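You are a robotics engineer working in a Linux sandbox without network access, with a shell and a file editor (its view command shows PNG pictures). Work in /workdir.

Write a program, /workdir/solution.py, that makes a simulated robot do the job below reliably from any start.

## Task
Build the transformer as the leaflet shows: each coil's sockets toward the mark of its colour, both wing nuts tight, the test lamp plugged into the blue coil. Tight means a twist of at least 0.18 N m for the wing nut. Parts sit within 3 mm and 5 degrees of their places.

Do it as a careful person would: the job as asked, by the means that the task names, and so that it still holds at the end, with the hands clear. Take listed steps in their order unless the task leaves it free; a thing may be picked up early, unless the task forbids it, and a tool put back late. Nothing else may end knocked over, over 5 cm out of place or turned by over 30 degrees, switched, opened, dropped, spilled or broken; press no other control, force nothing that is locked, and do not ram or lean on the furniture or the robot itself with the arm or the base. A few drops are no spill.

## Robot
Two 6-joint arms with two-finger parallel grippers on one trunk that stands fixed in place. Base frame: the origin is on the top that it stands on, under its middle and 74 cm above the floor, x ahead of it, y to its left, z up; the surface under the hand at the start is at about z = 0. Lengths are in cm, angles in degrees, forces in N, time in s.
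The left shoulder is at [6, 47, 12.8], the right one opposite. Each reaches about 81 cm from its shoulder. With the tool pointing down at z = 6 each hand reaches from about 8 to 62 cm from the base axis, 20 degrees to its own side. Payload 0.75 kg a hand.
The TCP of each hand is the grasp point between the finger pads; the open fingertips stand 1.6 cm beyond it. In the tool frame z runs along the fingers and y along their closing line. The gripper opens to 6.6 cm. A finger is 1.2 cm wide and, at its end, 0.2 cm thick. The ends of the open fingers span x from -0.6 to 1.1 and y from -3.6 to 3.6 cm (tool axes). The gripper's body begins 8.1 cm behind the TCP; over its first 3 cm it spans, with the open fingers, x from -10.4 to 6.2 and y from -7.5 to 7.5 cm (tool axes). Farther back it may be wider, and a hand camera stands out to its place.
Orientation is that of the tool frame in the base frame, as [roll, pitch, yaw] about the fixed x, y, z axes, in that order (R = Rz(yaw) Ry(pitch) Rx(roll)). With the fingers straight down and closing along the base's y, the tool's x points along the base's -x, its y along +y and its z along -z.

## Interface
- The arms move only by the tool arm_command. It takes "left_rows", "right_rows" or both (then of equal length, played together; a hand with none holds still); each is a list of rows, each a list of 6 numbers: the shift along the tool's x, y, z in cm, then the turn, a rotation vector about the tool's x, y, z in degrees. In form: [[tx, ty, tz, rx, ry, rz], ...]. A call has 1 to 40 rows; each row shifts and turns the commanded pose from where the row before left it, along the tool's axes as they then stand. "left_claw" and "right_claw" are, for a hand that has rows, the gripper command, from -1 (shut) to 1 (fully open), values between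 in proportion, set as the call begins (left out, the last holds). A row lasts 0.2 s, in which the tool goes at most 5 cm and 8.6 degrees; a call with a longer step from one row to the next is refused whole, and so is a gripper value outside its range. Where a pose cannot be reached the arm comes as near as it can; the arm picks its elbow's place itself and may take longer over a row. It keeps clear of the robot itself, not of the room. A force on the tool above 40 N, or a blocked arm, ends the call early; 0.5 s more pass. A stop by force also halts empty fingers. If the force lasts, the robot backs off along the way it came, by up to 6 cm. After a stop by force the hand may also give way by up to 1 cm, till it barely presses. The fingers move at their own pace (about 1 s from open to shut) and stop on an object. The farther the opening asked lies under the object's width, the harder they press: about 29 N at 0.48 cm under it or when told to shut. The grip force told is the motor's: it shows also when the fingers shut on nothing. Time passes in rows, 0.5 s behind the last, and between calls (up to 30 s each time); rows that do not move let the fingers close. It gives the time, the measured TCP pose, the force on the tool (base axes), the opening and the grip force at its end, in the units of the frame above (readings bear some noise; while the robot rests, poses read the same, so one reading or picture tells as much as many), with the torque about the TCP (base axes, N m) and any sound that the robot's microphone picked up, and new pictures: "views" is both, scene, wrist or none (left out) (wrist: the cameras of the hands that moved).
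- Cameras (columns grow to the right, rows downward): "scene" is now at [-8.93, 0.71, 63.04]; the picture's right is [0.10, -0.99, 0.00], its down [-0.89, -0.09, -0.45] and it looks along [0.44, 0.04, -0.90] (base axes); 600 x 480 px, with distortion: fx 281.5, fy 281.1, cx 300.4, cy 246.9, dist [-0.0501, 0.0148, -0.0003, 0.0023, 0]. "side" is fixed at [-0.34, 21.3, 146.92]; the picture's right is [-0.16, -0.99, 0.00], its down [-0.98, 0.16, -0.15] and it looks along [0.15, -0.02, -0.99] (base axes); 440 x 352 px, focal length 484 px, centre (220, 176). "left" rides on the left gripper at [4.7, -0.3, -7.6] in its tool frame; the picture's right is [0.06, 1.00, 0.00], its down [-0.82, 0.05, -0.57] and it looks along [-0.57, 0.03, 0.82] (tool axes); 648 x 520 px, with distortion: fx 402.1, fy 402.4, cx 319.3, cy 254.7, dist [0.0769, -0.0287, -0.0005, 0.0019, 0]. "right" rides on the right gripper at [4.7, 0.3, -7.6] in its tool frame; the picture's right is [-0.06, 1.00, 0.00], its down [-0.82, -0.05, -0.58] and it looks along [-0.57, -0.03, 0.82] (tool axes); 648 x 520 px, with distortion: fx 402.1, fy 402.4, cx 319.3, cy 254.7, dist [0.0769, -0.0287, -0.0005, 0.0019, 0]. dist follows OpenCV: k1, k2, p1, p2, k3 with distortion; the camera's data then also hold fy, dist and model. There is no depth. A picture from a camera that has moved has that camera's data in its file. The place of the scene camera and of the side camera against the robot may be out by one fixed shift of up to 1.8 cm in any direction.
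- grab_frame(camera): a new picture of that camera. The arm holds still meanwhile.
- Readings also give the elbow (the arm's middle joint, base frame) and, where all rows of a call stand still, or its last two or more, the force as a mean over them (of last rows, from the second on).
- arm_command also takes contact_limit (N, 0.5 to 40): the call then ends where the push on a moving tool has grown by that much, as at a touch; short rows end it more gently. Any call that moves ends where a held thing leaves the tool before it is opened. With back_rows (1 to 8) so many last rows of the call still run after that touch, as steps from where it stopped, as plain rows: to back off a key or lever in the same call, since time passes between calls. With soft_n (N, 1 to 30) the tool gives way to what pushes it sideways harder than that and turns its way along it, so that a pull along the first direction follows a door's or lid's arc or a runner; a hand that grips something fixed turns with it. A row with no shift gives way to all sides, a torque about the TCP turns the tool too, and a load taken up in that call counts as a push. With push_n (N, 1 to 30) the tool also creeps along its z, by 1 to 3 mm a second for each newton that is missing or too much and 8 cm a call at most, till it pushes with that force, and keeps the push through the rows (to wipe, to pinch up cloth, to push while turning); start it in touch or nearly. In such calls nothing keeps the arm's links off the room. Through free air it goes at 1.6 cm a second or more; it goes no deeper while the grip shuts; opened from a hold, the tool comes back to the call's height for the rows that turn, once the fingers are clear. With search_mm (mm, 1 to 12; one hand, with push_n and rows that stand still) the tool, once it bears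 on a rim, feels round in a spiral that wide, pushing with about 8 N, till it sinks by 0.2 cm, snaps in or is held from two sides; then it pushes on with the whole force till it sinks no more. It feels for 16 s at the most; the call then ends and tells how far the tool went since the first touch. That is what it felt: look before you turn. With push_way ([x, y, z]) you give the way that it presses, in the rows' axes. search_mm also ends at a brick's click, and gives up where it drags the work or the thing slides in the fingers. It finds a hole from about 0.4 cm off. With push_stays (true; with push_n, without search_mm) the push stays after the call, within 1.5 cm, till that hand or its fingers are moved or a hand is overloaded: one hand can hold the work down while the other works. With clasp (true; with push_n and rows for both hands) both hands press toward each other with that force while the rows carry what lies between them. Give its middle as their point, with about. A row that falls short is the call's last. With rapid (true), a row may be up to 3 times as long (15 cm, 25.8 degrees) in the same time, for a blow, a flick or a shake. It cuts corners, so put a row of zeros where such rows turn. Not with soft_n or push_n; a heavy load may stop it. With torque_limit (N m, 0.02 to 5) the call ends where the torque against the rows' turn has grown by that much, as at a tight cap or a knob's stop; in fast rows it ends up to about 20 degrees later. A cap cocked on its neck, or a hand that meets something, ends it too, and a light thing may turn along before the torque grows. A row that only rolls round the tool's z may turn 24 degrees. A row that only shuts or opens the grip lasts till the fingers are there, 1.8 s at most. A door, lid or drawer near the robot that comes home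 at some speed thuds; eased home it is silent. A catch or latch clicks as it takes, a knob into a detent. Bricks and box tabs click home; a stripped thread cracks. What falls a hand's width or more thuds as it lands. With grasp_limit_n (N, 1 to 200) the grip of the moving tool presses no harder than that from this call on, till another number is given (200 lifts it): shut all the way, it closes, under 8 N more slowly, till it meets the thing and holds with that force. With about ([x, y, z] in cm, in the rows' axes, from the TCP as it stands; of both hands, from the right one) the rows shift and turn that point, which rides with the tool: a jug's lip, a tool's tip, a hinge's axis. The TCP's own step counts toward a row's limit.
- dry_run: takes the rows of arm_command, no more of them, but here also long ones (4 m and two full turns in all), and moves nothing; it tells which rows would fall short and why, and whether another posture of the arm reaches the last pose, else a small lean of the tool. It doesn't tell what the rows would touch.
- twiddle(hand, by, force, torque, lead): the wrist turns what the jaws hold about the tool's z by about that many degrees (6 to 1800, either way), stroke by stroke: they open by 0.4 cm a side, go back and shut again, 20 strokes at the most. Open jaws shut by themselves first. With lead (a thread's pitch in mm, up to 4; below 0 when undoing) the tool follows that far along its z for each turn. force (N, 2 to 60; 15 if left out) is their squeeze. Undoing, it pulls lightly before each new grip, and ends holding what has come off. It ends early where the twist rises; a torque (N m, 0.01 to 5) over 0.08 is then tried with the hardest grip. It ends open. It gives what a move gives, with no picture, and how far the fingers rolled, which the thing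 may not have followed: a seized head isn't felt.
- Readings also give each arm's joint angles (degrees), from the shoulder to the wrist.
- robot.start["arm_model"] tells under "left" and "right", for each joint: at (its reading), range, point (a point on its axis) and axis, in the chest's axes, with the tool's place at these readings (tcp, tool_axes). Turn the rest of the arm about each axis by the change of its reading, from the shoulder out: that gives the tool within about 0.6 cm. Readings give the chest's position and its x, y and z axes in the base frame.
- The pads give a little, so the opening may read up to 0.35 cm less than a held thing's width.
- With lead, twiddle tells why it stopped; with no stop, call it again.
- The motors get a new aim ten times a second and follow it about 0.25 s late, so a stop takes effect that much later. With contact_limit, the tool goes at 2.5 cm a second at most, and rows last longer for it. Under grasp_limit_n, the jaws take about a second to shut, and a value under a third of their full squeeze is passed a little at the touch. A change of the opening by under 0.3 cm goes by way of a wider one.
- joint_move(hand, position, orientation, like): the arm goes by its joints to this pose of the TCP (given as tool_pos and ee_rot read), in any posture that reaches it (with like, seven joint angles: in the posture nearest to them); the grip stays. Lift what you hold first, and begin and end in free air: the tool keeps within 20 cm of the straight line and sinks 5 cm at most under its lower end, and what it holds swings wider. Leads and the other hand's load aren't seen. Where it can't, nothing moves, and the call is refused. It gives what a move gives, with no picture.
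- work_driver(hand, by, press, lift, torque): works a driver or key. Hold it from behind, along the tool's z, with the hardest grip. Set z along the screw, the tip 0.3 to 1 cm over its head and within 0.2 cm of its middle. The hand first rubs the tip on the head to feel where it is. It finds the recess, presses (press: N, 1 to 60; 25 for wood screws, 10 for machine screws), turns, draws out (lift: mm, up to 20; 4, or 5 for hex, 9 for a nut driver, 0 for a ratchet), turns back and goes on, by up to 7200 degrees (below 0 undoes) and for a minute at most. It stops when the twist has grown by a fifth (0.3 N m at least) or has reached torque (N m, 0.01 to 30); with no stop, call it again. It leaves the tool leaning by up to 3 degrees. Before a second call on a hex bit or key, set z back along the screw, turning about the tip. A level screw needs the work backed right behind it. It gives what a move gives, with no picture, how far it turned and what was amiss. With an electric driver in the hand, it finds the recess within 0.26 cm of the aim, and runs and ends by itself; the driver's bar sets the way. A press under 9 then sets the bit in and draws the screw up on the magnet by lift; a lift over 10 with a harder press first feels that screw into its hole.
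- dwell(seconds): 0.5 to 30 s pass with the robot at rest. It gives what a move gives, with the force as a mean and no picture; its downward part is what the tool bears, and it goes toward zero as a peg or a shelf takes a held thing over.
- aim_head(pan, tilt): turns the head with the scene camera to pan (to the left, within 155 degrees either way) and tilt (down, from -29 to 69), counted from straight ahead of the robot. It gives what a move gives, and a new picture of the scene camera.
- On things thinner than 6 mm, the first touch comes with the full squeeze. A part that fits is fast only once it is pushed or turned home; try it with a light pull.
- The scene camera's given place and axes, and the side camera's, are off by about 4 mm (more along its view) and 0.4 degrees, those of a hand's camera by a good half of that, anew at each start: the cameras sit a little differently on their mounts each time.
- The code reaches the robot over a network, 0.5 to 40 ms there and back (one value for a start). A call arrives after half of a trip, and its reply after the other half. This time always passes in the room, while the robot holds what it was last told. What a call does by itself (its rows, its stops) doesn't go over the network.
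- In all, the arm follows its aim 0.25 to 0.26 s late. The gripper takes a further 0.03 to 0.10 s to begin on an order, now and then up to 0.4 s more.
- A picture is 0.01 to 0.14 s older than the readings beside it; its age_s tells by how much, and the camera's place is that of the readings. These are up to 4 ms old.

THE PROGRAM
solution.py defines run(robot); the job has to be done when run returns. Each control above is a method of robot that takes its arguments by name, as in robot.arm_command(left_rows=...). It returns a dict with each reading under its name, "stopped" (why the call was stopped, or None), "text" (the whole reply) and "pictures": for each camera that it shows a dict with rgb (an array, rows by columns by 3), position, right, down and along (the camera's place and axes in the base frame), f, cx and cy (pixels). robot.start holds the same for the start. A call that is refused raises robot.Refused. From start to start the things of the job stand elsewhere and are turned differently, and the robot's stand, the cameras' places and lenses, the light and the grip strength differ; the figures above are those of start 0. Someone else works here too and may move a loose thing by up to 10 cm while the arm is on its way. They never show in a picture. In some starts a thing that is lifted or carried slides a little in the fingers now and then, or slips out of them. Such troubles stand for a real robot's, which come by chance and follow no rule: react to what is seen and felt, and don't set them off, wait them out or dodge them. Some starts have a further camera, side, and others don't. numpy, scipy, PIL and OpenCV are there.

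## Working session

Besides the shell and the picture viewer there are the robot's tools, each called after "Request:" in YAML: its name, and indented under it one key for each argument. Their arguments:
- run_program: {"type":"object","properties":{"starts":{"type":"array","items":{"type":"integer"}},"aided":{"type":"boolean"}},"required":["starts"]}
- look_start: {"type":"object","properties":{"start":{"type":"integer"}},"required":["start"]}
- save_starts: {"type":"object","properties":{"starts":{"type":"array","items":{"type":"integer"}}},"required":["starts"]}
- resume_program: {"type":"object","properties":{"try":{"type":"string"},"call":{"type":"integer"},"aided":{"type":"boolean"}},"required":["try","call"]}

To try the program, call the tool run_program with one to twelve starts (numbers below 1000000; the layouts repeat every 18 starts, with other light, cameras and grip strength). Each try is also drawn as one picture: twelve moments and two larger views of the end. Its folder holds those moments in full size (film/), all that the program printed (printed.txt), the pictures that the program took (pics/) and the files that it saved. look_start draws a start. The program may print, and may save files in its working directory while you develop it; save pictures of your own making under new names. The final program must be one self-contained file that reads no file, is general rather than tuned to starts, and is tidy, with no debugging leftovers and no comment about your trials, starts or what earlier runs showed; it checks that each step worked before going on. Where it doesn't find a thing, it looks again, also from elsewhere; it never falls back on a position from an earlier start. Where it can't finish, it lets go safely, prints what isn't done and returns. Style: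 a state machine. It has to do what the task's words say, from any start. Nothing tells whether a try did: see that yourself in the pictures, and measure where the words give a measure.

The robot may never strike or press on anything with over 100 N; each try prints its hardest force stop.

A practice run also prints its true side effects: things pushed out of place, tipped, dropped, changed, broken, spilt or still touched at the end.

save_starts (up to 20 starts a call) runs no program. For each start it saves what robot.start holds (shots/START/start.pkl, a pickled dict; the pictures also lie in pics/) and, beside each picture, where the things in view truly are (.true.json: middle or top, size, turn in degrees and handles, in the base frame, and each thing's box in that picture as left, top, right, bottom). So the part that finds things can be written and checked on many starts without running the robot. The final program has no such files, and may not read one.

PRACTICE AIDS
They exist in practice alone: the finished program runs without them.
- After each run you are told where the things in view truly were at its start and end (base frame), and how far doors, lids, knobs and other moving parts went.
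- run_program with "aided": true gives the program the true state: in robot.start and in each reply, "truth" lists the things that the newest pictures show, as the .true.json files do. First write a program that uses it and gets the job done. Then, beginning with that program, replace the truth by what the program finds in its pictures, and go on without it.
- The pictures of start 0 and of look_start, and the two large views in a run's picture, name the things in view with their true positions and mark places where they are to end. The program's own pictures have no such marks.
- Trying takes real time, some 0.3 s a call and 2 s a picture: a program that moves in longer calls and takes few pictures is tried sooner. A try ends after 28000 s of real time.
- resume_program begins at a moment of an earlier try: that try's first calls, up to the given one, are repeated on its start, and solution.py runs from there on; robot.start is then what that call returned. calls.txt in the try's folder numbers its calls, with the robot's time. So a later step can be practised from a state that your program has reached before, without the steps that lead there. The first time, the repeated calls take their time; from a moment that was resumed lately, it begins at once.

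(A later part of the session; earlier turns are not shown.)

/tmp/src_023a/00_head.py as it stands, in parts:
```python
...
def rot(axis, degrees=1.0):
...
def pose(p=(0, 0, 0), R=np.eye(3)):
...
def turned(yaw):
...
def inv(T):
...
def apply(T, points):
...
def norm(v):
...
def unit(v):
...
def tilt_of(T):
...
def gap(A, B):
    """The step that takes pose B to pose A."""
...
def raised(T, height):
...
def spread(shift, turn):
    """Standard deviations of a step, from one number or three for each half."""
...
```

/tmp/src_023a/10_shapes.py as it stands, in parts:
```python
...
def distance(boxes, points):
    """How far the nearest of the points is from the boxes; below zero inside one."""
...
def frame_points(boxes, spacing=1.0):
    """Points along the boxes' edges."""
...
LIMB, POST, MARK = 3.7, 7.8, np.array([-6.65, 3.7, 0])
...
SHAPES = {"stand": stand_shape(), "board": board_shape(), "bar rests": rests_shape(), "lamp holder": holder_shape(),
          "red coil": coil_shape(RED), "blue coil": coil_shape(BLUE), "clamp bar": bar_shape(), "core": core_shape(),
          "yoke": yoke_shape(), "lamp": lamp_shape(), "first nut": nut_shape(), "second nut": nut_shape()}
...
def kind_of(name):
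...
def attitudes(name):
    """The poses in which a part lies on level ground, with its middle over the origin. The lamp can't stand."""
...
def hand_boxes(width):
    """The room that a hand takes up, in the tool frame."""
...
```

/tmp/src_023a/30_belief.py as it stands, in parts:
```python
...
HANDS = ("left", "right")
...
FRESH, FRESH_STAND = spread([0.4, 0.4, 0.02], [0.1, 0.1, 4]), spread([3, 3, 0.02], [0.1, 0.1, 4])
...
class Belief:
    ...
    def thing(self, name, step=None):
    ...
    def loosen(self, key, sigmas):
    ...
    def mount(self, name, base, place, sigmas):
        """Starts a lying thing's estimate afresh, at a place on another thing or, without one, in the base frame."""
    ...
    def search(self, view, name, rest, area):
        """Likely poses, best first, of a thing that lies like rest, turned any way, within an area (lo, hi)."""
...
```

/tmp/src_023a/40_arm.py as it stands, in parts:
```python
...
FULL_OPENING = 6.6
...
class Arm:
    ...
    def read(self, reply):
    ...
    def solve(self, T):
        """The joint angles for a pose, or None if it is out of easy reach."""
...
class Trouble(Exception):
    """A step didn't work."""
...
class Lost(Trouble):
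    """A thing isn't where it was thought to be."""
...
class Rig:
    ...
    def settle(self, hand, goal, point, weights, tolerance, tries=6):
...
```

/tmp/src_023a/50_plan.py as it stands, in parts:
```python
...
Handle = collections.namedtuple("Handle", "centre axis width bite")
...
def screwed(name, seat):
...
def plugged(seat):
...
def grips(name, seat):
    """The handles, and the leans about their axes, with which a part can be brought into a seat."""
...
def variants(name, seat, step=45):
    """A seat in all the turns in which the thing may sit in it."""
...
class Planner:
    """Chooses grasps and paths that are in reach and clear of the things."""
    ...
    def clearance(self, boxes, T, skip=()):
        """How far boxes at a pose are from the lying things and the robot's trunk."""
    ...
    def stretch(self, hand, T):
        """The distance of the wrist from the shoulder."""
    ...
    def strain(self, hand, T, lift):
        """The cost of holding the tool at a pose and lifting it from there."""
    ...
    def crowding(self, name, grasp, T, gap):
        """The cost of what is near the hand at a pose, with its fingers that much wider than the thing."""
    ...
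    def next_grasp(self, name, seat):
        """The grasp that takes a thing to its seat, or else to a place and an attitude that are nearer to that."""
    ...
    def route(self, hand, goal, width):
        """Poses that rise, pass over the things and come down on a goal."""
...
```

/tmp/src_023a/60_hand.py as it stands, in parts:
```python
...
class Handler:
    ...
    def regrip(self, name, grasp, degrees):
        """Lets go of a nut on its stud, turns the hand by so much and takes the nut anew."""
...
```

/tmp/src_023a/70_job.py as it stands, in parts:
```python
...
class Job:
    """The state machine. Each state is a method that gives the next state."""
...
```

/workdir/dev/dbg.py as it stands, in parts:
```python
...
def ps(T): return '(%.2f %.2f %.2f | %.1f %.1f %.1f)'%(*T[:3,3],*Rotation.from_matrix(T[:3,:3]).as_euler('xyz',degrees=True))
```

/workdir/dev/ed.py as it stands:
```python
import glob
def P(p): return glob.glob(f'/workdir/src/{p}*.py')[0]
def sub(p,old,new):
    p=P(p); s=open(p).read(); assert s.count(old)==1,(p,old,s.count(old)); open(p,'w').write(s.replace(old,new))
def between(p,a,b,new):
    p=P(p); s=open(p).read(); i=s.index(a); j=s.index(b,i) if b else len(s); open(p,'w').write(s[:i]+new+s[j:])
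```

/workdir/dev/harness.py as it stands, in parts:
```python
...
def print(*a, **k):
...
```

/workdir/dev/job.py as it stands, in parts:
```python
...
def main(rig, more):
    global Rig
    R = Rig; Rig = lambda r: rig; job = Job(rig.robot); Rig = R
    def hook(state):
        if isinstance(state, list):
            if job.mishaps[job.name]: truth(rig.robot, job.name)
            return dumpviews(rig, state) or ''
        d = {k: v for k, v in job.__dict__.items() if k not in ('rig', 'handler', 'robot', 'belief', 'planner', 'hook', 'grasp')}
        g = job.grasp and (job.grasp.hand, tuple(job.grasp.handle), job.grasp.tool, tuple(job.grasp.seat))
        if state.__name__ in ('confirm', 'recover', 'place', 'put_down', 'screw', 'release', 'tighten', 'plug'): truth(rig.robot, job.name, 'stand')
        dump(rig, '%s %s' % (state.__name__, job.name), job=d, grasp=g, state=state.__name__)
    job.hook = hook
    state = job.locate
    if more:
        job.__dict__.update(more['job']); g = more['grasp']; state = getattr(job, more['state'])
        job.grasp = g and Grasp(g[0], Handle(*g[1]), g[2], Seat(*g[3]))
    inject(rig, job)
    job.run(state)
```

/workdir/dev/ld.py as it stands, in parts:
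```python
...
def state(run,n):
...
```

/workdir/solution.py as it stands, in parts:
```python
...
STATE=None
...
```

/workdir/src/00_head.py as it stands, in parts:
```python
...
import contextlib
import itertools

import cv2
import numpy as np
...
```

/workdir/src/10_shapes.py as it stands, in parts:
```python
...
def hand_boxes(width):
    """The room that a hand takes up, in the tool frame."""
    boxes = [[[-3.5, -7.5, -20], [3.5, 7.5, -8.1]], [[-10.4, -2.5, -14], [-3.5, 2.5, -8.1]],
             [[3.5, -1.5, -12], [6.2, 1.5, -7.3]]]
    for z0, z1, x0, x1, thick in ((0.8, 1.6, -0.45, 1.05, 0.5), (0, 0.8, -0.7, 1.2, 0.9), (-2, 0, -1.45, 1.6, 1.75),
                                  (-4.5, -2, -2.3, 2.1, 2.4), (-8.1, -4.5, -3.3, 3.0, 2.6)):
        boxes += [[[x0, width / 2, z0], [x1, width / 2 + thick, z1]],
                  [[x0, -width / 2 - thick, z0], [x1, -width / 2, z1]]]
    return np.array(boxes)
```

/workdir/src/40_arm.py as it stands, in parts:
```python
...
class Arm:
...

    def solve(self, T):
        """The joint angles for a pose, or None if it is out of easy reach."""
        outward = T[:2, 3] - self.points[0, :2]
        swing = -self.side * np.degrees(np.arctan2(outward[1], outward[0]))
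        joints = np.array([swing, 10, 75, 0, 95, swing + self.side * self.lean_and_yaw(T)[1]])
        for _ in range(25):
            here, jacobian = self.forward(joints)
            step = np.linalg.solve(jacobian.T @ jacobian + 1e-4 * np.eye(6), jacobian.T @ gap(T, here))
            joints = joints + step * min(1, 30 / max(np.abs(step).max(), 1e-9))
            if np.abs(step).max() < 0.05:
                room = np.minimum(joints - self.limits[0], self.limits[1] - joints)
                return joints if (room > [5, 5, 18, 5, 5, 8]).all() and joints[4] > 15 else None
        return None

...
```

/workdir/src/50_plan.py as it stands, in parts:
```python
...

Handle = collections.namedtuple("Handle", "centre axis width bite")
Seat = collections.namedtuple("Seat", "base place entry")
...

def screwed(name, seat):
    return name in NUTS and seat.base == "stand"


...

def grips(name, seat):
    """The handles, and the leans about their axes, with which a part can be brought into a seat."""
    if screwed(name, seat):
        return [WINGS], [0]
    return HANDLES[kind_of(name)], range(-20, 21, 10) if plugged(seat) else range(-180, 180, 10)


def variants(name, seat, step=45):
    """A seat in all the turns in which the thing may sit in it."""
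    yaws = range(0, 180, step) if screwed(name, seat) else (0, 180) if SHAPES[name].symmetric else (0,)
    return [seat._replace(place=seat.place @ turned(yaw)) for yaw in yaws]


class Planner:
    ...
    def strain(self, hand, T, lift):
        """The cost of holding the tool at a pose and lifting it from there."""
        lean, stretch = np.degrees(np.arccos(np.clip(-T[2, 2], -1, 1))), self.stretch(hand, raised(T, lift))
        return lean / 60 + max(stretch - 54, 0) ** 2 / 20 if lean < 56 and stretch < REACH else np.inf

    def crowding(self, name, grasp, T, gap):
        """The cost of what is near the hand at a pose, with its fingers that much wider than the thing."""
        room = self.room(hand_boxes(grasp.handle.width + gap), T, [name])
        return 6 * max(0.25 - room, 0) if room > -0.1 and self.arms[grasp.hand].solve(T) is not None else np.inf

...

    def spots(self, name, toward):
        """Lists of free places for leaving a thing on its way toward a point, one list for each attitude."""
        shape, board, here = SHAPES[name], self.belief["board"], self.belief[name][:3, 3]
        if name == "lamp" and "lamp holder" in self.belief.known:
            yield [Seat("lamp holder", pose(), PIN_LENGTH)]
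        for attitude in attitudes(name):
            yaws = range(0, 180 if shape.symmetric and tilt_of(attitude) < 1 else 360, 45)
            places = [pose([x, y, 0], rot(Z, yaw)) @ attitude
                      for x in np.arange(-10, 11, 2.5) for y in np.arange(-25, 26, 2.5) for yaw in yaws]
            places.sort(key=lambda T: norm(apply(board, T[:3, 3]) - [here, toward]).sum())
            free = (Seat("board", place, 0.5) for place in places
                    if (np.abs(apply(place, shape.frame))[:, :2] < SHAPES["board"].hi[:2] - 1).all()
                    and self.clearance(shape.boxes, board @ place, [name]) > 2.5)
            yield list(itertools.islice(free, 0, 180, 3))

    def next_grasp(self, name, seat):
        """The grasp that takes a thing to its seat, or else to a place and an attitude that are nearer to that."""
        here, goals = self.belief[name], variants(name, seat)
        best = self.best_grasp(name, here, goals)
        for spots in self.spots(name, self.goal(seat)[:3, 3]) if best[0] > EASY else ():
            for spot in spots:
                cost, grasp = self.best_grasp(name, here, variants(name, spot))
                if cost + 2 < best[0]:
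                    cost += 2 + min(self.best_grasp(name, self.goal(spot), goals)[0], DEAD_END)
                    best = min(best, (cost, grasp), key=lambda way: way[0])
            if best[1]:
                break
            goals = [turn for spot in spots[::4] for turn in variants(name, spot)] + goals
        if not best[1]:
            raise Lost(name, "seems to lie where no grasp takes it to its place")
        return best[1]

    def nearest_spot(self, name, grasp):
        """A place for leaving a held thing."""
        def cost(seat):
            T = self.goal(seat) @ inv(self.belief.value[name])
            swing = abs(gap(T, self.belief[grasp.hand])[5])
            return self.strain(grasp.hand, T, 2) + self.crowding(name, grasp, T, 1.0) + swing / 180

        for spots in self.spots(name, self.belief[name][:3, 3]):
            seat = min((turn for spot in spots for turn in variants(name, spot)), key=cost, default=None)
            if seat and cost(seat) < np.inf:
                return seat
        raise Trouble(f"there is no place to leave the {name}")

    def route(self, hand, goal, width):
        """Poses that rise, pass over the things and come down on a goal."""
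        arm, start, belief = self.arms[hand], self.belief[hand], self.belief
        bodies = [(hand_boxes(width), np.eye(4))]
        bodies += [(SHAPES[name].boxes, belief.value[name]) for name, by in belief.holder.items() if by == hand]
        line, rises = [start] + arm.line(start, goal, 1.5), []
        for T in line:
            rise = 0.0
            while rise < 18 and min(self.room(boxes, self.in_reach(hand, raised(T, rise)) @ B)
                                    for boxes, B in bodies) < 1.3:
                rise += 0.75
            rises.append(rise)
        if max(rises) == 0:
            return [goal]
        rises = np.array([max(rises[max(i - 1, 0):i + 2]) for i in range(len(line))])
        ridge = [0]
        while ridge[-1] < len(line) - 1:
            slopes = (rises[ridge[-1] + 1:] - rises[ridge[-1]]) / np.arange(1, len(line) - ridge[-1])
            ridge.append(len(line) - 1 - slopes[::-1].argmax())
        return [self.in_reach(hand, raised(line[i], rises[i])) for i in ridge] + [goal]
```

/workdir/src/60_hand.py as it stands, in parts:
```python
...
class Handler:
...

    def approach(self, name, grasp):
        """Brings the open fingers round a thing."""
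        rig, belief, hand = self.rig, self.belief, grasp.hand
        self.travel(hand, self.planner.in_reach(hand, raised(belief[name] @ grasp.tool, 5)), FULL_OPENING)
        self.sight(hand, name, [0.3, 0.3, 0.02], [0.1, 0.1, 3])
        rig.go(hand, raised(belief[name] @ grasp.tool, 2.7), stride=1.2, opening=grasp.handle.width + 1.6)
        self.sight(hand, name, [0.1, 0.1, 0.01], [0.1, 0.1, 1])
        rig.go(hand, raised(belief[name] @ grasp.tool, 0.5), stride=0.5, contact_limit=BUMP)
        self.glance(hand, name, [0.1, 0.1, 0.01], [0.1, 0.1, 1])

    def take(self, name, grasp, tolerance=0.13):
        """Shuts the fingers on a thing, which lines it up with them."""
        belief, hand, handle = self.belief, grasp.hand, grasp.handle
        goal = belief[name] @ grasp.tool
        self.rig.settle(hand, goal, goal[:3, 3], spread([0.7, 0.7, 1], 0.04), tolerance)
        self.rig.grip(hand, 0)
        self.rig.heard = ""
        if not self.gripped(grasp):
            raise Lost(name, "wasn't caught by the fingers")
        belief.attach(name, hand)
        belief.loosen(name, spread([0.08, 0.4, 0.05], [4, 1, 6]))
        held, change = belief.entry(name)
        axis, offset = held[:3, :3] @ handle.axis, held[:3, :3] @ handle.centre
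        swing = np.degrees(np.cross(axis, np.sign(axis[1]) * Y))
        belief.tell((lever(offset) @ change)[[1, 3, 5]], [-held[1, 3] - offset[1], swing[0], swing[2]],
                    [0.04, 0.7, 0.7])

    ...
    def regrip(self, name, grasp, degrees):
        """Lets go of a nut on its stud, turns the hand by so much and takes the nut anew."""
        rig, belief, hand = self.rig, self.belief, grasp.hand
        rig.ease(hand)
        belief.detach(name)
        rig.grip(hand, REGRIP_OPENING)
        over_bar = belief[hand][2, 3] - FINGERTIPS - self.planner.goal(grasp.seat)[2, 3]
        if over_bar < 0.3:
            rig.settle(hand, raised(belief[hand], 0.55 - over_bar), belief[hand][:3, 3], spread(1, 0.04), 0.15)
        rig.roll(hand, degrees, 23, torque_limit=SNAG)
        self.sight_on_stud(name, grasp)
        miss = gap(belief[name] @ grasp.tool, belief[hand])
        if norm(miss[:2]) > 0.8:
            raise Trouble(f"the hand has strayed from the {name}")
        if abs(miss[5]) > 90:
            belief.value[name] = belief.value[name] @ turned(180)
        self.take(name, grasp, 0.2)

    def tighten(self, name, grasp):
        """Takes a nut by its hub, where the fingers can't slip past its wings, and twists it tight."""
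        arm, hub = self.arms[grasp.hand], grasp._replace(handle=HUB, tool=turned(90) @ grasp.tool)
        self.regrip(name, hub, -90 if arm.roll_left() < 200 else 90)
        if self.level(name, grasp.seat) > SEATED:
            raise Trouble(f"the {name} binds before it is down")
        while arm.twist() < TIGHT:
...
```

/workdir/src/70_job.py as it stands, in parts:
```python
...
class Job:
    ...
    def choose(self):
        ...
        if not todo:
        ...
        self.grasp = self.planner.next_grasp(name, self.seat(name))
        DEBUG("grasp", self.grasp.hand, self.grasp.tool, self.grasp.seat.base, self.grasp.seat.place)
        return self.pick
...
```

```bash
cd /workdir; cat > /tmp/e2.py <<'E'
from ed import *
between('50','Handle = collections','def screwed','''Handle = collections.namedtuple("Handle", "centre axis width bite cost")
Seat = collections.namedtuple("Seat", "base place entry")
Grasp = collections.namedtuple("Grasp", "hand handle tool pickup opening seat")
FINGERTIPS, WRIST, REACH = 1.62, 20.0, 59.0
TRUNK = np.array([[[-6.0, -6, 0], [6, 6, 60]]])
EASY, DEAD_END = 3, 12

WINGS, HUB = Handle([0, 0, 1.15], Y, 3.4, 0.8, 0), Handle([0, 0, 0.6], X, 1.5, 0.25, 1)
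HANDLES = {"core": [Handle([0, k * LIMB, 5.1], Y, 2.0, 1.0, 0) for k in (1, -1)],
           "coil": [Handle([0, 0, 3.2], axis, 5.2, 1.0, 0) for axis in (X, Y)],
           "yoke": [Handle([0, y, 1], axis, 2.0, 0.65, abs(y) / 2) for axis in (X, Z) for y in (0, 2, -2, 3.8, -3.8)],
           "bar": [Handle([0, y, 0.4], X, 2.0, 0.3, abs(y) / 2) for y in (0, 2.5, -2.5, 5, -5)],
           "nut": [WINGS, HUB],
           "lamp": [Handle([0, 0, 0.95], Y, 3.6, 0.6, 0), Handle([0, 0, 0.95], X, 1.66, 0.6, 0)]}

# How the fingers may come round a handle: their spare opening, their slant toward one side, the cost.
ENTRIES = ((1.6, 0, 0), (1.0, 0, 0.3), (0.6, 0, 1), (1.2, 15, 1.2), (1.2, -15, 1.2), (1.6, 27, 2), (1.6, -27, 2))


''')
between('50','def grips(','def variants','''def suits(name, grasp):
    """Whether a grasp is upright enough for what is to be done at its seat."""
    if screwed(name, grasp.seat):
        return grasp.handle is WINGS and tilt_of(grasp.pickup) > 179
    return tilt_of(grasp.tool) > 159 or not plugged(grasp.seat)


''')
between('50','    def crowding(','    def spots(','''    def crowding(self, name, T, opening):
        """The cost of what is near the hand at a pose."""
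        room = self.room(hand_boxes(opening), T, [name])
        return 6 * max(0.25 - room, 0) if room > -0.1 else np.inf

    def entry(self, name, here, handle, frame, depth):
        """The cost, the tool's pose on a thing and the opening of the best way round a handle."""
        best = np.inf, None, None
        for spare, slant, cost in ENTRIES:
            if cost < best[0]:
                pickup, opening = frame @ pose(R=rot(X, slant)) @ depth, min(handle.width + spare, FULL_OPENING)
                cost += self.crowding(name, here @ pickup, opening)
                best = min(best, (cost, pickup, opening), key=lambda way: way[0])
        return best

    def pickups(self, name, here):
        """The grasps, with their costs and still without a seat, that take a thing up from a pose."""
        found = []
        for handle, lean, way in itertools.product(HANDLES[kind_of(name)], range(-180, 180, 10), (1, -1)):
            closing, along = way * handle.axis, rot(handle.axis, lean) @ (X if handle.axis is Z else -Z)
            frame = pose(handle.centre, np.array([np.cross(closing, along), closing, along]).T)
            for share in (1, 0.7, 0.3) if (here[:3, :3] @ along)[2] < -0.55 else ():
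                depth = pose((share * handle.bite - FINGERTIPS) * Z)
                cost, pickup, opening = self.entry(name, here, handle, frame, depth)
                for hand in HANDS if cost < np.inf else ():
                    found.append((cost + handle.cost + 1.5 * (1 - share) + self.strain(hand, here @ pickup, 2),
                                  Grasp(hand, handle, frame @ depth, pickup, opening, None)))
                if cost == 0:
                    break
        return [way for way in found if way[0] < np.inf]

    def best_grasp(self, name, here, pickups, seats):
        """The cost and the grasp that best takes a thing from a pose to one of the seats."""
        found, best = [], (np.inf, None)
        for seat, goal in ((seat, self.goal(seat)) for seat in seats):
            for cost, grasp in pickups:
                grasp, end = grasp._replace(seat=seat), goal @ grasp.tool
                if end[2, 2] < -0.55 and suits(name, grasp):
                    facing = end[:2, 0] @ unit(self.arms[grasp.hand].points[0, :2] - goal[:2, 3])
                    found.append((cost + self.strain(grasp.hand, end, seat.entry + 1) - 0.3 * facing, grasp, end))
        for cost, grasp, end in sorted(found, key=lambda item: item[0]):
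            if cost < best[0]:
                cost += self.crowding(name, end, grasp.handle.width + 0.3)
            if cost < best[0] and all(self.arms[grasp.hand].reaches(T) for T in (here @ grasp.pickup, end)):
                best = cost, grasp
        return best

''')
sub('50','''for x in np.arange(-10, 11, 2.5) for y in np.arange(-25, 26, 2.5) for yaw in yaws]''','''for x in np.arange(-7.5, 8, 2.5) for y in np.arange(-25, 26, 2.5) for yaw in yaws]''')
between('50','''        here, goals = self.belief[name], variants(name, seat)''','''    def route(''','''        here, goals = self.belief[name], variants(name, seat)
        pickups = self.pickups(name, here)
        best = self.best_grasp(name, here, pickups, goals)
        for spots in self.spots(name, self.goal(seat)[:3, 3]) if pickups and best[0] > EASY else ():
            for spot, there in ((spot, self.goal(spot)) for spot in spots):
                cost, grasp = self.best_grasp(name, here, pickups, variants(name, spot))
                if cost + 2 < best[0]:
                    cost += 2 + min(self.best_grasp(name, there, self.pickups(name, there), goals)[0], DEAD_END)
                    best = min(best, (cost, grasp), key=lambda way: way[0])
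            if best[1]:
                break
            goals = [turn for spot in spots[::4] for turn in variants(name, spot)] + goals
        if not best[1]:
            raise Lost(name, "seems to lie where no grasp takes it to its place")
        return best[1]

    def nearest_spot(self, name, grasp):
        """A place for leaving a held thing."""
        def cost(seat):
            T = self.goal(seat) @ inv(self.belief.value[name])
            if not self.arms[grasp.hand].reaches(T):
                return np.inf
            swing = abs(gap(T, self.belief[grasp.hand])[5])
            return self.strain(grasp.hand, T, 2) + self.crowding(name, T, grasp.handle.width + 1) + swing / 180

        for spots in self.spots(name, self.belief[name][:3, 3]):
            seat = min((turn for spot in spots for turn in variants(name, spot)), key=cost, default=None)
            if seat and cost(seat) < np.inf:
                return seat
        raise Trouble(f"there is no place to leave the {name}")

''')
sub('40','''    def solve(self, T):
        """The joint angles for a pose, or None if it is out of easy reach."""''','''    def reaches(self, T):
        """Whether the arm takes a pose with its joints well within their ranges."""''')
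sub('40','''                return joints if (room > [5, 5, 18, 5, 5, 8]).all() and joints[4] > 15 else None
        return None''','''                return (room > [5, 5, 18, 5, 5, 8]).all() and joints[4] > 15
        return False''')
sub('10','''((0.8, 1.6, -0.45, 1.05, 0.5), (0, 0.8, -0.7, 1.2, 0.9), (-2, 0, -1.45, 1.6, 1.75),
                                  (-4.5, -2, -2.3, 2.1, 2.4), (-8.1, -4.5, -3.3, 3.0, 2.6)):''','''((0.8, 1.6, -0.45, 1.05, 0.5), (0, 0.8, -0.7, 1.2, 0.85),
                                  (-1, 0, -1.1, 1.4, 1.3), (-2, -1, -1.45, 1.6, 1.75),
                                  (-4.5, -2, -2.3, 2.1, 2.4), (-8.1, -4.5, -3.3, 3.0, 2.6)):''')
s=open(P('60')).read()
a=s.index('    def approach'); b=s.index('        self.rig.settle(hand, goal, goal[:3, 3], spread([0.7')
s=s[:a]+s[a:b].replace('grasp.tool','grasp.pickup').replace('opening=grasp.handle.width + 1.6','opening=grasp.opening')+s[b:]
open(P('60'),'w').write(s)
sub('60','''        belief.loosen(name, spread([0.08, 0.4, 0.05], [4, 1, 6]))
''','''        slant = norm(gap(grasp.pickup, grasp.tool)[3:])
        belief.loosen(name, spread([0.08, 0.4, 0.05 + slant / 80], [4 + slant, 1, 6]))
''')
sub('60','''        miss = gap(belief[name] @ grasp.tool, belief[hand])''','''        miss = gap(belief[name] @ grasp.pickup, belief[hand])''')
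sub('60','''grasp._replace(handle=HUB, tool=turned(90) @ grasp.tool)
        self.regrip(name, hub,''','''turned(90) @ grasp.tool
        hub = grasp._replace(handle=HUB, tool=across, pickup=across)
        self.regrip(name, hub,''')
sub('60','''        arm, hub = self.arms[grasp.hand], turned''','''        arm, across = self.arms[grasp.hand], turned''')
sub('70','''DEBUG("grasp", self.grasp.hand, self.grasp.tool, ''','''DEBUG("grasp", self.grasp.hand, self.grasp.pickup, self.grasp.opening, ''')
s=open('/workdir/dev/job.py').read()
s=s.replace("job.grasp.tool, tuple(job.grasp.seat))","job.grasp.tool, job.grasp.pickup, job.grasp.opening, tuple(job.grasp.seat))").replace("Grasp(g[0], Handle(*g[1]), g[2], Seat(*g[3]))","(Grasp(g[0], Handle(*g[1]), *g[2:5], Seat(*g[5])) if len(g) > 4 else Grasp(g[0], Handle(*g[1], 0), g[2], g[2], min(g[1][2] + 1.6, 6.6), Seat(*g[3])))")
open('/workdir/dev/job.py','w').write(s)
E
PYTHONPATH=dev python /tmp/e2.py; cat > /tmp/nomtest.py <<'E'
exec(open('/workdir/dev/ld.py').read())
import re
DEBUG=lambda *a:None
for run in ['019_start6','019_start0','019_start19','019_start9','019_start10','019_start11']:
    txt=open(glob.glob(f'/workdir/runs/{run}*')[0]+'/dev.txt').read()
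    for m in re.finditer(r'== STATE (\d+) pick (.*)',txt):
        rig=state(run,int(m[1])); name=m[2]; g0=rig.more['grasp']
        job=Job.__new__(Job); job.__dict__.update(rig.more['job']); job.rig=rig; job.belief=rig.belief; job.planner=Planner(rig)
        t=time.process_time(); g=job.planner.next_grasp(name,job.seat(name)); t=time.process_time()-t
        same=g.hand==g0[0] and np.abs(g.pickup-g0[2]).max()<1e-3 and np.abs(g.seat.place-g0[3][1]).max()<1e-3
        if not same or g.opening<min(g.handle.width+1.6,6.6)-.01 or t>2: print(run,name,g0[0],ps(g0[2]),g0[3][0],'->',g.hand,ps(g.pickup),g.seat.base,g.opening,'%.1fs'%t)
E
OPENBLAS_NUM_THREADS=1 python /tmp/nomtest.py
```

```text
019_start6 yoke right (0.00 0.00 1.97 | 180.0 0.0 90.0) core -> right (0.00 0.00 1.97 | 180.0 0.0 -90.0) core 3.6 0.6s
019_start6 clamp bar right (0.00 0.00 1.72 | 180.0 0.0 90.0) stand -> right (0.00 0.00 1.72 | 180.0 0.0 -90.0) stand 3.6 1.3s
019_start6 second nut right (-0.14 0.00 1.96 | 180.0 -10.0 0.0) board -> right (-0.36 0.00 2.15 | 180.0 20.0 180.0) board 5.0 23.2s
019_start6 second nut right (-0.14 0.00 1.96 | 180.0 -10.0 0.0) board -> right (-0.36 0.00 2.15 | 180.0 20.0 180.0) board 5.0 24.6s
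019_start6 lamp right (0.18 0.00 1.95 | 180.0 10.0 0.0) blue coil -> right (0.18 0.00 1.95 | 180.0 -10.0 180.0) blue coil 5.2 0.1s
019_start0 first nut right (-0.14 0.00 1.96 | 180.0 -10.0 0.0) board -> right (-0.14 0.00 1.96 | 180.0 -10.0 0.0) board 5.0 12.1s
019_start0 first nut left (0.00 0.00 2.21 | 180.0 0.0 0.0) stand -> left (0.00 0.00 1.97 | 180.0 0.0 0.0) stand 5.0 1.1s
019_start0 lamp right (0.18 0.00 1.95 | 180.0 10.0 0.0) blue coil -> right (0.00 0.00 1.97 | 180.0 0.0 180.0) blue coil 5.2 0.2s
019_start19 second nut right (-0.14 0.00 1.96 | 180.0 -10.0 0.0) board -> right (-0.18 0.00 2.19 | 180.0 10.0 180.0) board 5.0 22.2s
019_start19 lamp right (0.18 0.00 1.95 | 180.0 10.0 0.0) blue coil -> right (0.18 0.00 1.95 | 180.0 -10.0 180.0) blue coil 5.2 0.2s
019_start9 yoke right (0.00 0.00 1.97 | 180.0 0.0 90.0) core -> right (0.00 0.00 1.97 | 180.0 0.0 -90.0) core 3.6 0.6s
019_start9 clamp bar right (0.00 0.00 1.72 | 180.0 0.0 90.0) stand -> right (0.00 0.00 1.72 | 180.0 0.0 -90.0) stand 3.6 1.4s
019_start9 second nut right (-0.14 0.00 1.96 | 180.0 -10.0 0.0) board -> right (-0.18 0.00 2.19 | 180.0 10.0 180.0) board 5.0 23.8s
019_start9 second nut left (0.00 0.00 2.21 | 180.0 0.0 0.0) stand -> left (0.00 0.00 1.97 | 180.0 0.0 0.0) stand 5.0 1.3s
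019_start9 lamp right (0.18 0.00 1.95 | 180.0 10.0 0.0) blue coil -> right (0.18 0.00 1.95 | 180.0 -10.0 180.0) blue coil 5.2 0.2s
019_start10 yoke right (0.00 0.00 1.97 | 180.0 0.0 90.0) core -> right (0.00 0.00 1.97 | 180.0 0.0 -90.0) core 3.6 0.6s
019_start10 clamp bar right (0.00 0.00 1.72 | 180.0 0.0 90.0) stand -> right (0.00 0.00 1.72 | 180.0 0.0 -90.0) stand 3.6 1.5s
019_start10 clamp bar right (0.00 0.00 1.72 | 180.0 0.0 90.0) stand -> right (0.00 0.00 1.72 | 180.0 0.0 -90.0) stand 3.6 0.3s
019_start10 second nut right (-0.18 0.00 2.19 | 180.0 10.0 180.0) board -> right (-0.18 0.00 2.19 | 180.0 10.0 180.0) board 5.0 27.1s
019_start10 second nut left (0.00 0.00 1.97 | 180.0 0.0 0.0) stand -> left (0.00 0.00 2.21 | 180.0 0.0 0.0) stand 5.0 1.0s
019_start10 lamp right (0.00 0.00 1.97 | 180.0 0.0 180.0) blue coil -> right (0.18 0.00 1.95 | 180.0 -10.0 180.0) blue coil 5.2 0.2s
019_start11 yoke right (0.00 0.00 1.97 | 180.0 0.0 90.0) core -> right (0.00 0.00 1.97 | 180.0 0.0 -90.0) core 3.6 0.6s
019_start11 clamp bar right (0.00 0.00 1.72 | 180.0 0.0 90.0) stand -> right (0.00 0.00 1.72 | 180.0 0.0 -90.0) stand 3.6 1.6s
019_start11 second nut right (-0.14 0.00 1.96 | 180.0 -10.0 0.0) board -> right (-0.36 0.00 2.15 | 180.0 20.0 180.0) board 5.0 25.4s
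019_start11 second nut right (-0.14 0.00 1.96 | 180.0 -10.0 0.0) board -> right (-0.36 0.00 2.15 | 180.0 20.0 180.0) board 5.0 27.2s
019_start11 lamp right (-0.18 0.00 1.95 | 180.0 10.0 180.0) blue coil -> right (-0.18 0.00 1.95 | 180.0 -10.0 0.0) blue coil 5.2 0.2s
```

```bash
cd /workdir; cat > /tmp/e3.py <<'E'
from ed import *
sub('50','np.arange(-7.5, 8, 2.5)','np.arange(-10, 11, 2.5)')
sub('50','''    def entry(self, name, here, handle, frame, depth):
        """The cost, the tool's pose on a thing and the opening of the best way round a handle."""
        best = np.inf, None, None
        for spare, slant, cost in ENTRIES:
            if cost < best[0]:
                pickup, opening = frame @ pose(R=rot(X, slant)) @ depth, min(handle.width + spare, FULL_OPENING)
                cost += self.crowding(name, here @ pickup, opening)
                best = min(best, (cost, pickup, opening), key=lambda way: way[0])
        return best

    def pickups(self, name, here):''','''    def best_entry(self, name, here, grasp, entries):
        """The cost and the grasp for the best way of bringing the fingers round a handle."""
        best, centre = (np.inf, grasp), pose(apply(inv(grasp.tool), grasp.handle.centre))
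        for spare, slant, cost in entries:
            if cost < best[0]:
                pickup = grasp.tool @ centre @ pose(R=rot(X, slant)) @ inv(centre)
                opening = min(grasp.handle.width + spare, FULL_OPENING)
                cost += self.crowding(name, here @ pickup, opening)
                best = min(best, (cost, grasp._replace(pickup=pickup, opening=opening)), key=COST)
        return best

    def pickups(self, name, here, entries):''')
between('50','''            frame = pose(handle.centre, np.array''','''    def best_grasp(''','''            for share in (1, 0.7, 0.3) if (here[:3, :3] @ along)[2] < UPRIGHT_ENOUGH else ():
                tool = pose(handle.centre + along * (share * handle.bite - FINGERTIPS),
                            np.array([np.cross(closing, along), closing, along]).T)
                cost, grasp = self.best_entry(name, here, Grasp(None, handle, tool, tool, None, None), entries)
                found += [(cost + handle.cost + 1.5 * (1 - share) + self.strain(hand, here @ grasp.pickup, 2),
                           grasp._replace(hand=hand)) for hand in HANDS]
                if cost == 0:
                    break
        return [(cost, grasp) for cost, grasp in found if cost < np.inf]

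''')
sub('50','if end[2, 2] < -0.55 and','if end[2, 2] < UPRIGHT_ENOUGH and')
sub('50','sorted(found, key=lambda item: item[0])','sorted(found, key=COST)')
sub('50','''EASY, DEAD_END = 3, 12
''','''UPRIGHT_ENOUGH = -0.56
EASY, DEAD_END = 3, 12
COST = operator.itemgetter(0)
''')
sub('00','import itertools\n','import itertools\nimport operator\n')
sub('50','''        pickups = self.pickups(name, here)
''','''        pickups = self.pickups(name, here, ENTRIES)
''')
sub('50','''                    cost += 2 + min(self.best_grasp(name, there, self.pickups(name, there), goals)[0], DEAD_END)
                    best = min(best, (cost, grasp), key=lambda way: way[0])
''','''                    onward = self.best_grasp(name, there, self.pickups(name, there, ENTRIES[:1]), goals)[0]
                    best = min(best, (cost + 2 + min(onward, DEAD_END), grasp), key=COST)
''')
sub('50','''        lean, stretch = np.degrees(np.arccos(np.clip(-T[2, 2], -1, 1))), self.stretch(hand, raised(T, lift))
''','''        lean, stretch = 180 - tilt_of(T), self.stretch(hand, raised(T, lift))
''')
E
PYTHONPATH=dev python /tmp/e3.py; OPENBLAS_NUM_THREADS=1 python /tmp/nomtest.py | grep nut
cat > /tmp/crowdtest.py <<'E'
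exec(open('/workdir/dev/ld.py').read())
import re
DEBUG=lambda *a:None
def job_at(run,name):
    txt=open(glob.glob(f'/workdir/runs/{run}*')[0]+'/dev.txt').read()
    n=int(re.search(r'== STATE (\d+) pick '+name,txt)[1]); rig=state(run,n)
    job=Job.__new__(Job); job.__dict__.update(rig.more['job']); job.rig=rig; job.belief=rig.belief; job.planner=Planner(rig); return job
rng=np.random.default_rng(int(sys.argv[1]))
for name in sys.argv[2:]:
    tally=collections.Counter()
    for rep in range(24):
        job=job_at(['019_start6','019_start0','019_start19'][rep%3],name); B=job.belief; P=job.planner; A=attitudes(name)
        while 1:
            att=A[rng.integers(len(A))] if rng.random()<.5 else A[0]; p=[rng.uniform(-10,8),rng.uniform(-13,13),0]
            on=-7<p[0]<4.5 and abs(p[1])<9.5
            T=pose(np.array(p)+[0,0,0.03 if on else -1.77],rot(Z,rng.uniform(0,360)))@att
            W=B['stand']@T
            pts=apply(W,frame_points(SHAPES[name].boxes,.4))
            c=min(distance(SHAPES[n].boxes+([[0,0,0],[0,0,0]]),apply(inv(B[n]),pts)) for n in B.known-{name,'board'})
            if 0.01<c<1.5 and P.clearance(SHAPES[name].boxes,W,[name])>0.01: break
        B.mount(name,'stand',T,FRESH); t=time.process_time()
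        try: g=P.next_grasp(name,job.seat(name)); r='slant %.0f'%norm(gap(g.pickup,g.tool)[3:])+' spare %.1f'%(g.opening-g.handle.width)+' off %.1f'%g.handle.cost
        except Trouble: r='FAIL'; print('   ',name,'fail',ps(T))
        tally[r]+=1; tally['t']=max(tally['t'],round(time.process_time()-t))
    print(name,dict(tally),flush=True)
E
(OPENBLAS_NUM_THREADS=1 timeout 560 python /tmp/crowdtest.py 1 yoke "clamp bar" core > /tmp/c1.txt 2>&1 &) ; OPENBLAS_NUM_THREADS=1 timeout 400 python /tmp/crowdtest.py 1 "first nut" lamp "blue coil"; cat /tmp/c1.txt
```

```text
019_start6 second nut right (-0.14 0.00 1.96 | 180.0 -10.0 0.0) board -> right (-0.36 0.00 2.15 | 180.0 20.0 180.0) board 5.0 9.7s
019_start6 second nut right (-0.14 0.00 1.96 | 180.0 -10.0 0.0) board -> right (-0.36 0.00 2.15 | 180.0 20.0 180.0) board 5.0 10.5s
019_start0 first nut right (-0.14 0.00 1.96 | 180.0 -10.0 0.0) board -> right (-0.14 0.00 1.96 | 180.0 -10.0 0.0) board 5.0 6.2s
019_start0 first nut left (0.00 0.00 2.21 | 180.0 0.0 0.0) stand -> left (0.00 0.00 1.97 | 180.0 0.0 0.0) stand 5.0 1.3s
019_start19 second nut right (-0.14 0.00 1.96 | 180.0 -10.0 0.0) board -> right (-0.18 0.00 2.19 | 180.0 10.0 180.0) board 5.0 9.2s
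019_start9 second nut right (-0.14 0.00 1.96 | 180.0 -10.0 0.0) board -> right (-0.18 0.00 2.19 | 180.0 10.0 180.0) board 5.0 10.0s
019_start9 second nut left (0.00 0.00 2.21 | 180.0 0.0 0.0) stand -> left (0.00 0.00 1.97 | 180.0 0.0 0.0) stand 5.0 1.7s
019_start10 second nut right (-0.18 0.00 2.19 | 180.0 10.0 180.0) board -> right (-0.18 0.00 2.19 | 180.0 10.0 180.0) board 5.0 10.4s
019_start10 second nut left (0.00 0.00 1.97 | 180.0 0.0 0.0) stand -> left (0.00 0.00 2.21 | 180.0 0.0 0.0) stand 5.0 1.1s
019_start11 second nut right (-0.14 0.00 1.96 | 180.0 -10.0 0.0) board -> right (-0.18 0.00 2.19 | 180.0 10.0 180.0) board 5.0 10.1s
019_start11 second nut right (-0.14 0.00 1.96 | 180.0 -10.0 0.0) board -> right (-0.18 0.00 2.19 | 180.0 10.0 180.0) board 5.0 10.1s
    first nut fail (-4.54 -1.21 0.03 | 0.0 0.0 48.3)
    first nut fail (-3.43 -1.34 0.03 | 0.0 0.0 132.4)
    first nut fail (-4.89 -4.83 0.03 | 0.0 0.0 112.7)
first nut {'slant 0 spare 1.6 off 0.0': 7, 't': 43, 'FAIL': 3, 'slant 0 spare 1.6 off 1.0': 7, 'slant 15 spare 1.2 off 0.0': 5, 'slant 0 spare 0.6 off 1.0': 1, 'slant 0 spare 1.0 off 1.0': 1}
    lamp fail (-7.20 2.14 0.89 | -70.8 90.0 0.0)
    lamp fail (3.21 7.70 0.89 | -128.7 90.0 0.0)
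    lamp fail (-3.84 2.56 0.89 | -128.2 90.0 0.0)
    lamp fail (-4.59 5.74 0.89 | -174.2 90.0 0.0)
    lamp fail (-1.94 -12.76 -0.91 | -36.9 90.0 0.0)
    lamp fail (-5.62 4.81 0.89 | -47.8 90.0 0.0)
    lamp fail (4.31 -6.80 0.89 | -82.1 90.0 0.0)
lamp {'slant 0 spare 1.6 off 0.0': 8, 't': 8, 'slant 15 spare 1.2 off 0.0': 5, 'slant 0 spare 1.0 off 0.0': 3, 'FAIL': 7, 'slant 27 spare 1.6 off 0.0': 1}
yoke {'slant 0 spare 1.0 off 1.0': 1, 't': 46, 'slant 0 spare 1.6 off 0.0': 6, 'slant 27 spare 1.6 off 0.0': 4, 'slant 0 spare 1.6 off 1.0': 4, 'slant 0 spare 1.6 off 1.9': 7, 'slant 15 spare 1.2 off 0.0': 1, 'slant 0 spare 1.0 off 0.0': 1}
    clamp bar fail (-6.26 -0.32 0.03 | 0.0 0.0 174.0)
clamp bar {'slant 15 spare 1.2 off 2.5': 3, 't': 6, 'slant 0 spare 1.6 off 0.0': 1, 'slant 0 spare 1.6 off 2.5': 9, 'slant 0 spare 1.0 off 2.5': 3, 'FAIL': 1, 'slant 0 spare 1.6 off 1.2': 4, 'slant 0 spare 0.6 off 2.5': 1, 'slant 0 spare 1.0 off 1.2': 1, 'slant 15 spare 1.2 off 0.0': 1}
core {'slant 0 spare 1.6 off 0.0': 22, 't': 2, 'slant 15 spare 1.2 off 0.0': 2}<sys>:0: UserWarning: Gimbal lock detected. Setting third angle to zero since it is not possible to uniquely determine all angles.
```

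```bash
cd /workdir; cat /tmp/c1.txt | tail -1; sed -i 's/ENTRIES\[:1\]/ENTRIES[:2]/' src/50_plan.py; cat > /tmp/t.py <<'E'
exec(open('/workdir/dev/ld.py').read())
import re
DEBUG=lambda *a:None
for run in ['019_start6','019_start19']:
    txt=open(glob.glob(f'/workdir/runs/{run}*')[0]+'/dev.txt').read()
    m=re.search(r'== STATE (\d+) pick (second nut)',txt)
    rig=state(run,int(m[1])); name=m[2]; g0=rig.more['grasp']
    job=Job.__new__(Job); job.__dict__.update(rig.more['job']); job.rig=rig; job.belief=rig.belief; P=job.planner=Planner(rig)
    t=time.process_time(); g=P.next_grasp(name,job.seat(name)); t=time.process_time()-t
    print(run,ps(g0[2]),ps(rig.belief['board']@g0[3][1]),'->',g.hand,ps(g.pickup),ps(P.goal(g.seat)),g.opening,'%.1fs'%t)
    here=rig.belief[name]; pk=P.pickups(name,here,ENTRIES); goals=variants(name,job.seat(name))
    for spot in (Seat(*g0[3]),g.seat):
        c,gg=P.best_grasp(name,here,pk,variants(name,spot)); there=P.goal(spot); c2,g2=P.best_grasp(name,there,P.pickups(name,there,ENTRIES),goals)
        print('  ',c,ps(gg.pickup),c2,ps(g2.pickup))
    for c,gg in sorted(pk,key=COST)[:10]: print('     ',round(c,2),gg.hand,ps(gg.pickup))
E
OPENBLAS_NUM_THREADS=1 python /tmp/t.py
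```

```text
core {'slant 0 spare 1.6 off 0.0': 22, 't': 2, 'slant 15 spare 1.2 off 0.0': 2}
019_start6 (-0.14 0.00 1.96 | 180.0 -10.0 0.0) (35.62 0.36 1.00 | -0.1 -0.2 135.1) -> right (-0.36 0.00 2.15 | 180.0 20.0 180.0) (38.12 2.86 1.01 | 0.1 -0.2 90.1) 5.0 15.2s
   0.6646925124439804 (-0.14 0.00 1.96 | 180.0 -10.0 0.0) 0.26049840779415534 (0.00 0.00 1.97 | 180.0 0.0 0.0)
   0.8931104488257224 (-0.36 0.00 2.15 | 180.0 20.0 180.0) -0.076664942116862 (0.00 0.00 1.97 | 180.0 0.0 0.0)
      0.17 right (-0.14 0.00 1.96 | 180.0 -10.0 0.0)
      0.44 right (-0.28 0.00 1.92 | 180.0 -20.0 0.0)
      0.62 right (-0.18 0.00 2.19 | 180.0 10.0 180.0)
      0.65 right (-0.14 0.00 1.96 | 180.0 10.0 180.0)
      0.78 right (-0.36 0.00 2.15 | 180.0 20.0 180.0)
      0.78 right (-0.36 0.00 2.15 | 180.0 -20.0 0.0)
      1.0 right (0.00 0.00 1.97 | 180.0 0.0 90.0)
      1.0 right (0.00 0.00 1.97 | 180.0 0.0 -90.0)
      1.17 right (0.00 0.24 1.95 | 180.0 -10.0 -90.0)
      1.17 right (0.00 -0.24 1.95 | 180.0 -10.0 90.0)
019_start19 (-0.14 0.00 1.96 | 180.0 -10.0 0.0) (35.48 0.24 1.00 | -0.1 -0.1 134.5) -> right (-0.18 0.00 2.19 | 180.0 10.0 180.0) (38.00 2.71 1.01 | 0.1 -0.1 44.5) 5.0 12.4s
   0.9350516394603049 (-0.18 0.00 2.19 | 180.0 10.0 180.0) 0.06411473577745247 (0.00 0.00 1.97 | 180.0 0.0 0.0)
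   0.8625208789160065 (-0.18 0.00 2.19 | 180.0 10.0 180.0) -0.08211363042959707 (0.00 0.00 1.97 | 180.0 0.0 0.0)
      0.49 right (-0.14 0.00 1.96 | 180.0 -10.0 0.0)
      0.62 right (-0.18 0.00 2.19 | 180.0 10.0 180.0)
      0.62 right (-0.18 0.00 2.19 | 180.0 -10.0 0.0)
      0.78 right (-0.36 0.00 2.15 | 180.0 -20.0 0.0)
      0.9 right (-0.28 0.00 1.92 | 180.0 -20.0 0.0)
      1.0 right (0.00 0.00 1.97 | 180.0 0.0 -90.0)
      1.11 right (-0.14 0.00 1.96 | 180.0 10.0 180.0)
      1.23 right (-0.36 0.00 2.15 | 180.0 20.0 180.0)
      1.38 right (-0.47 0.00 2.45 | 180.0 20.0 180.0)
      1.51 right (0.00 0.24 1.95 | 180.0 -10.0 -90.0)
```

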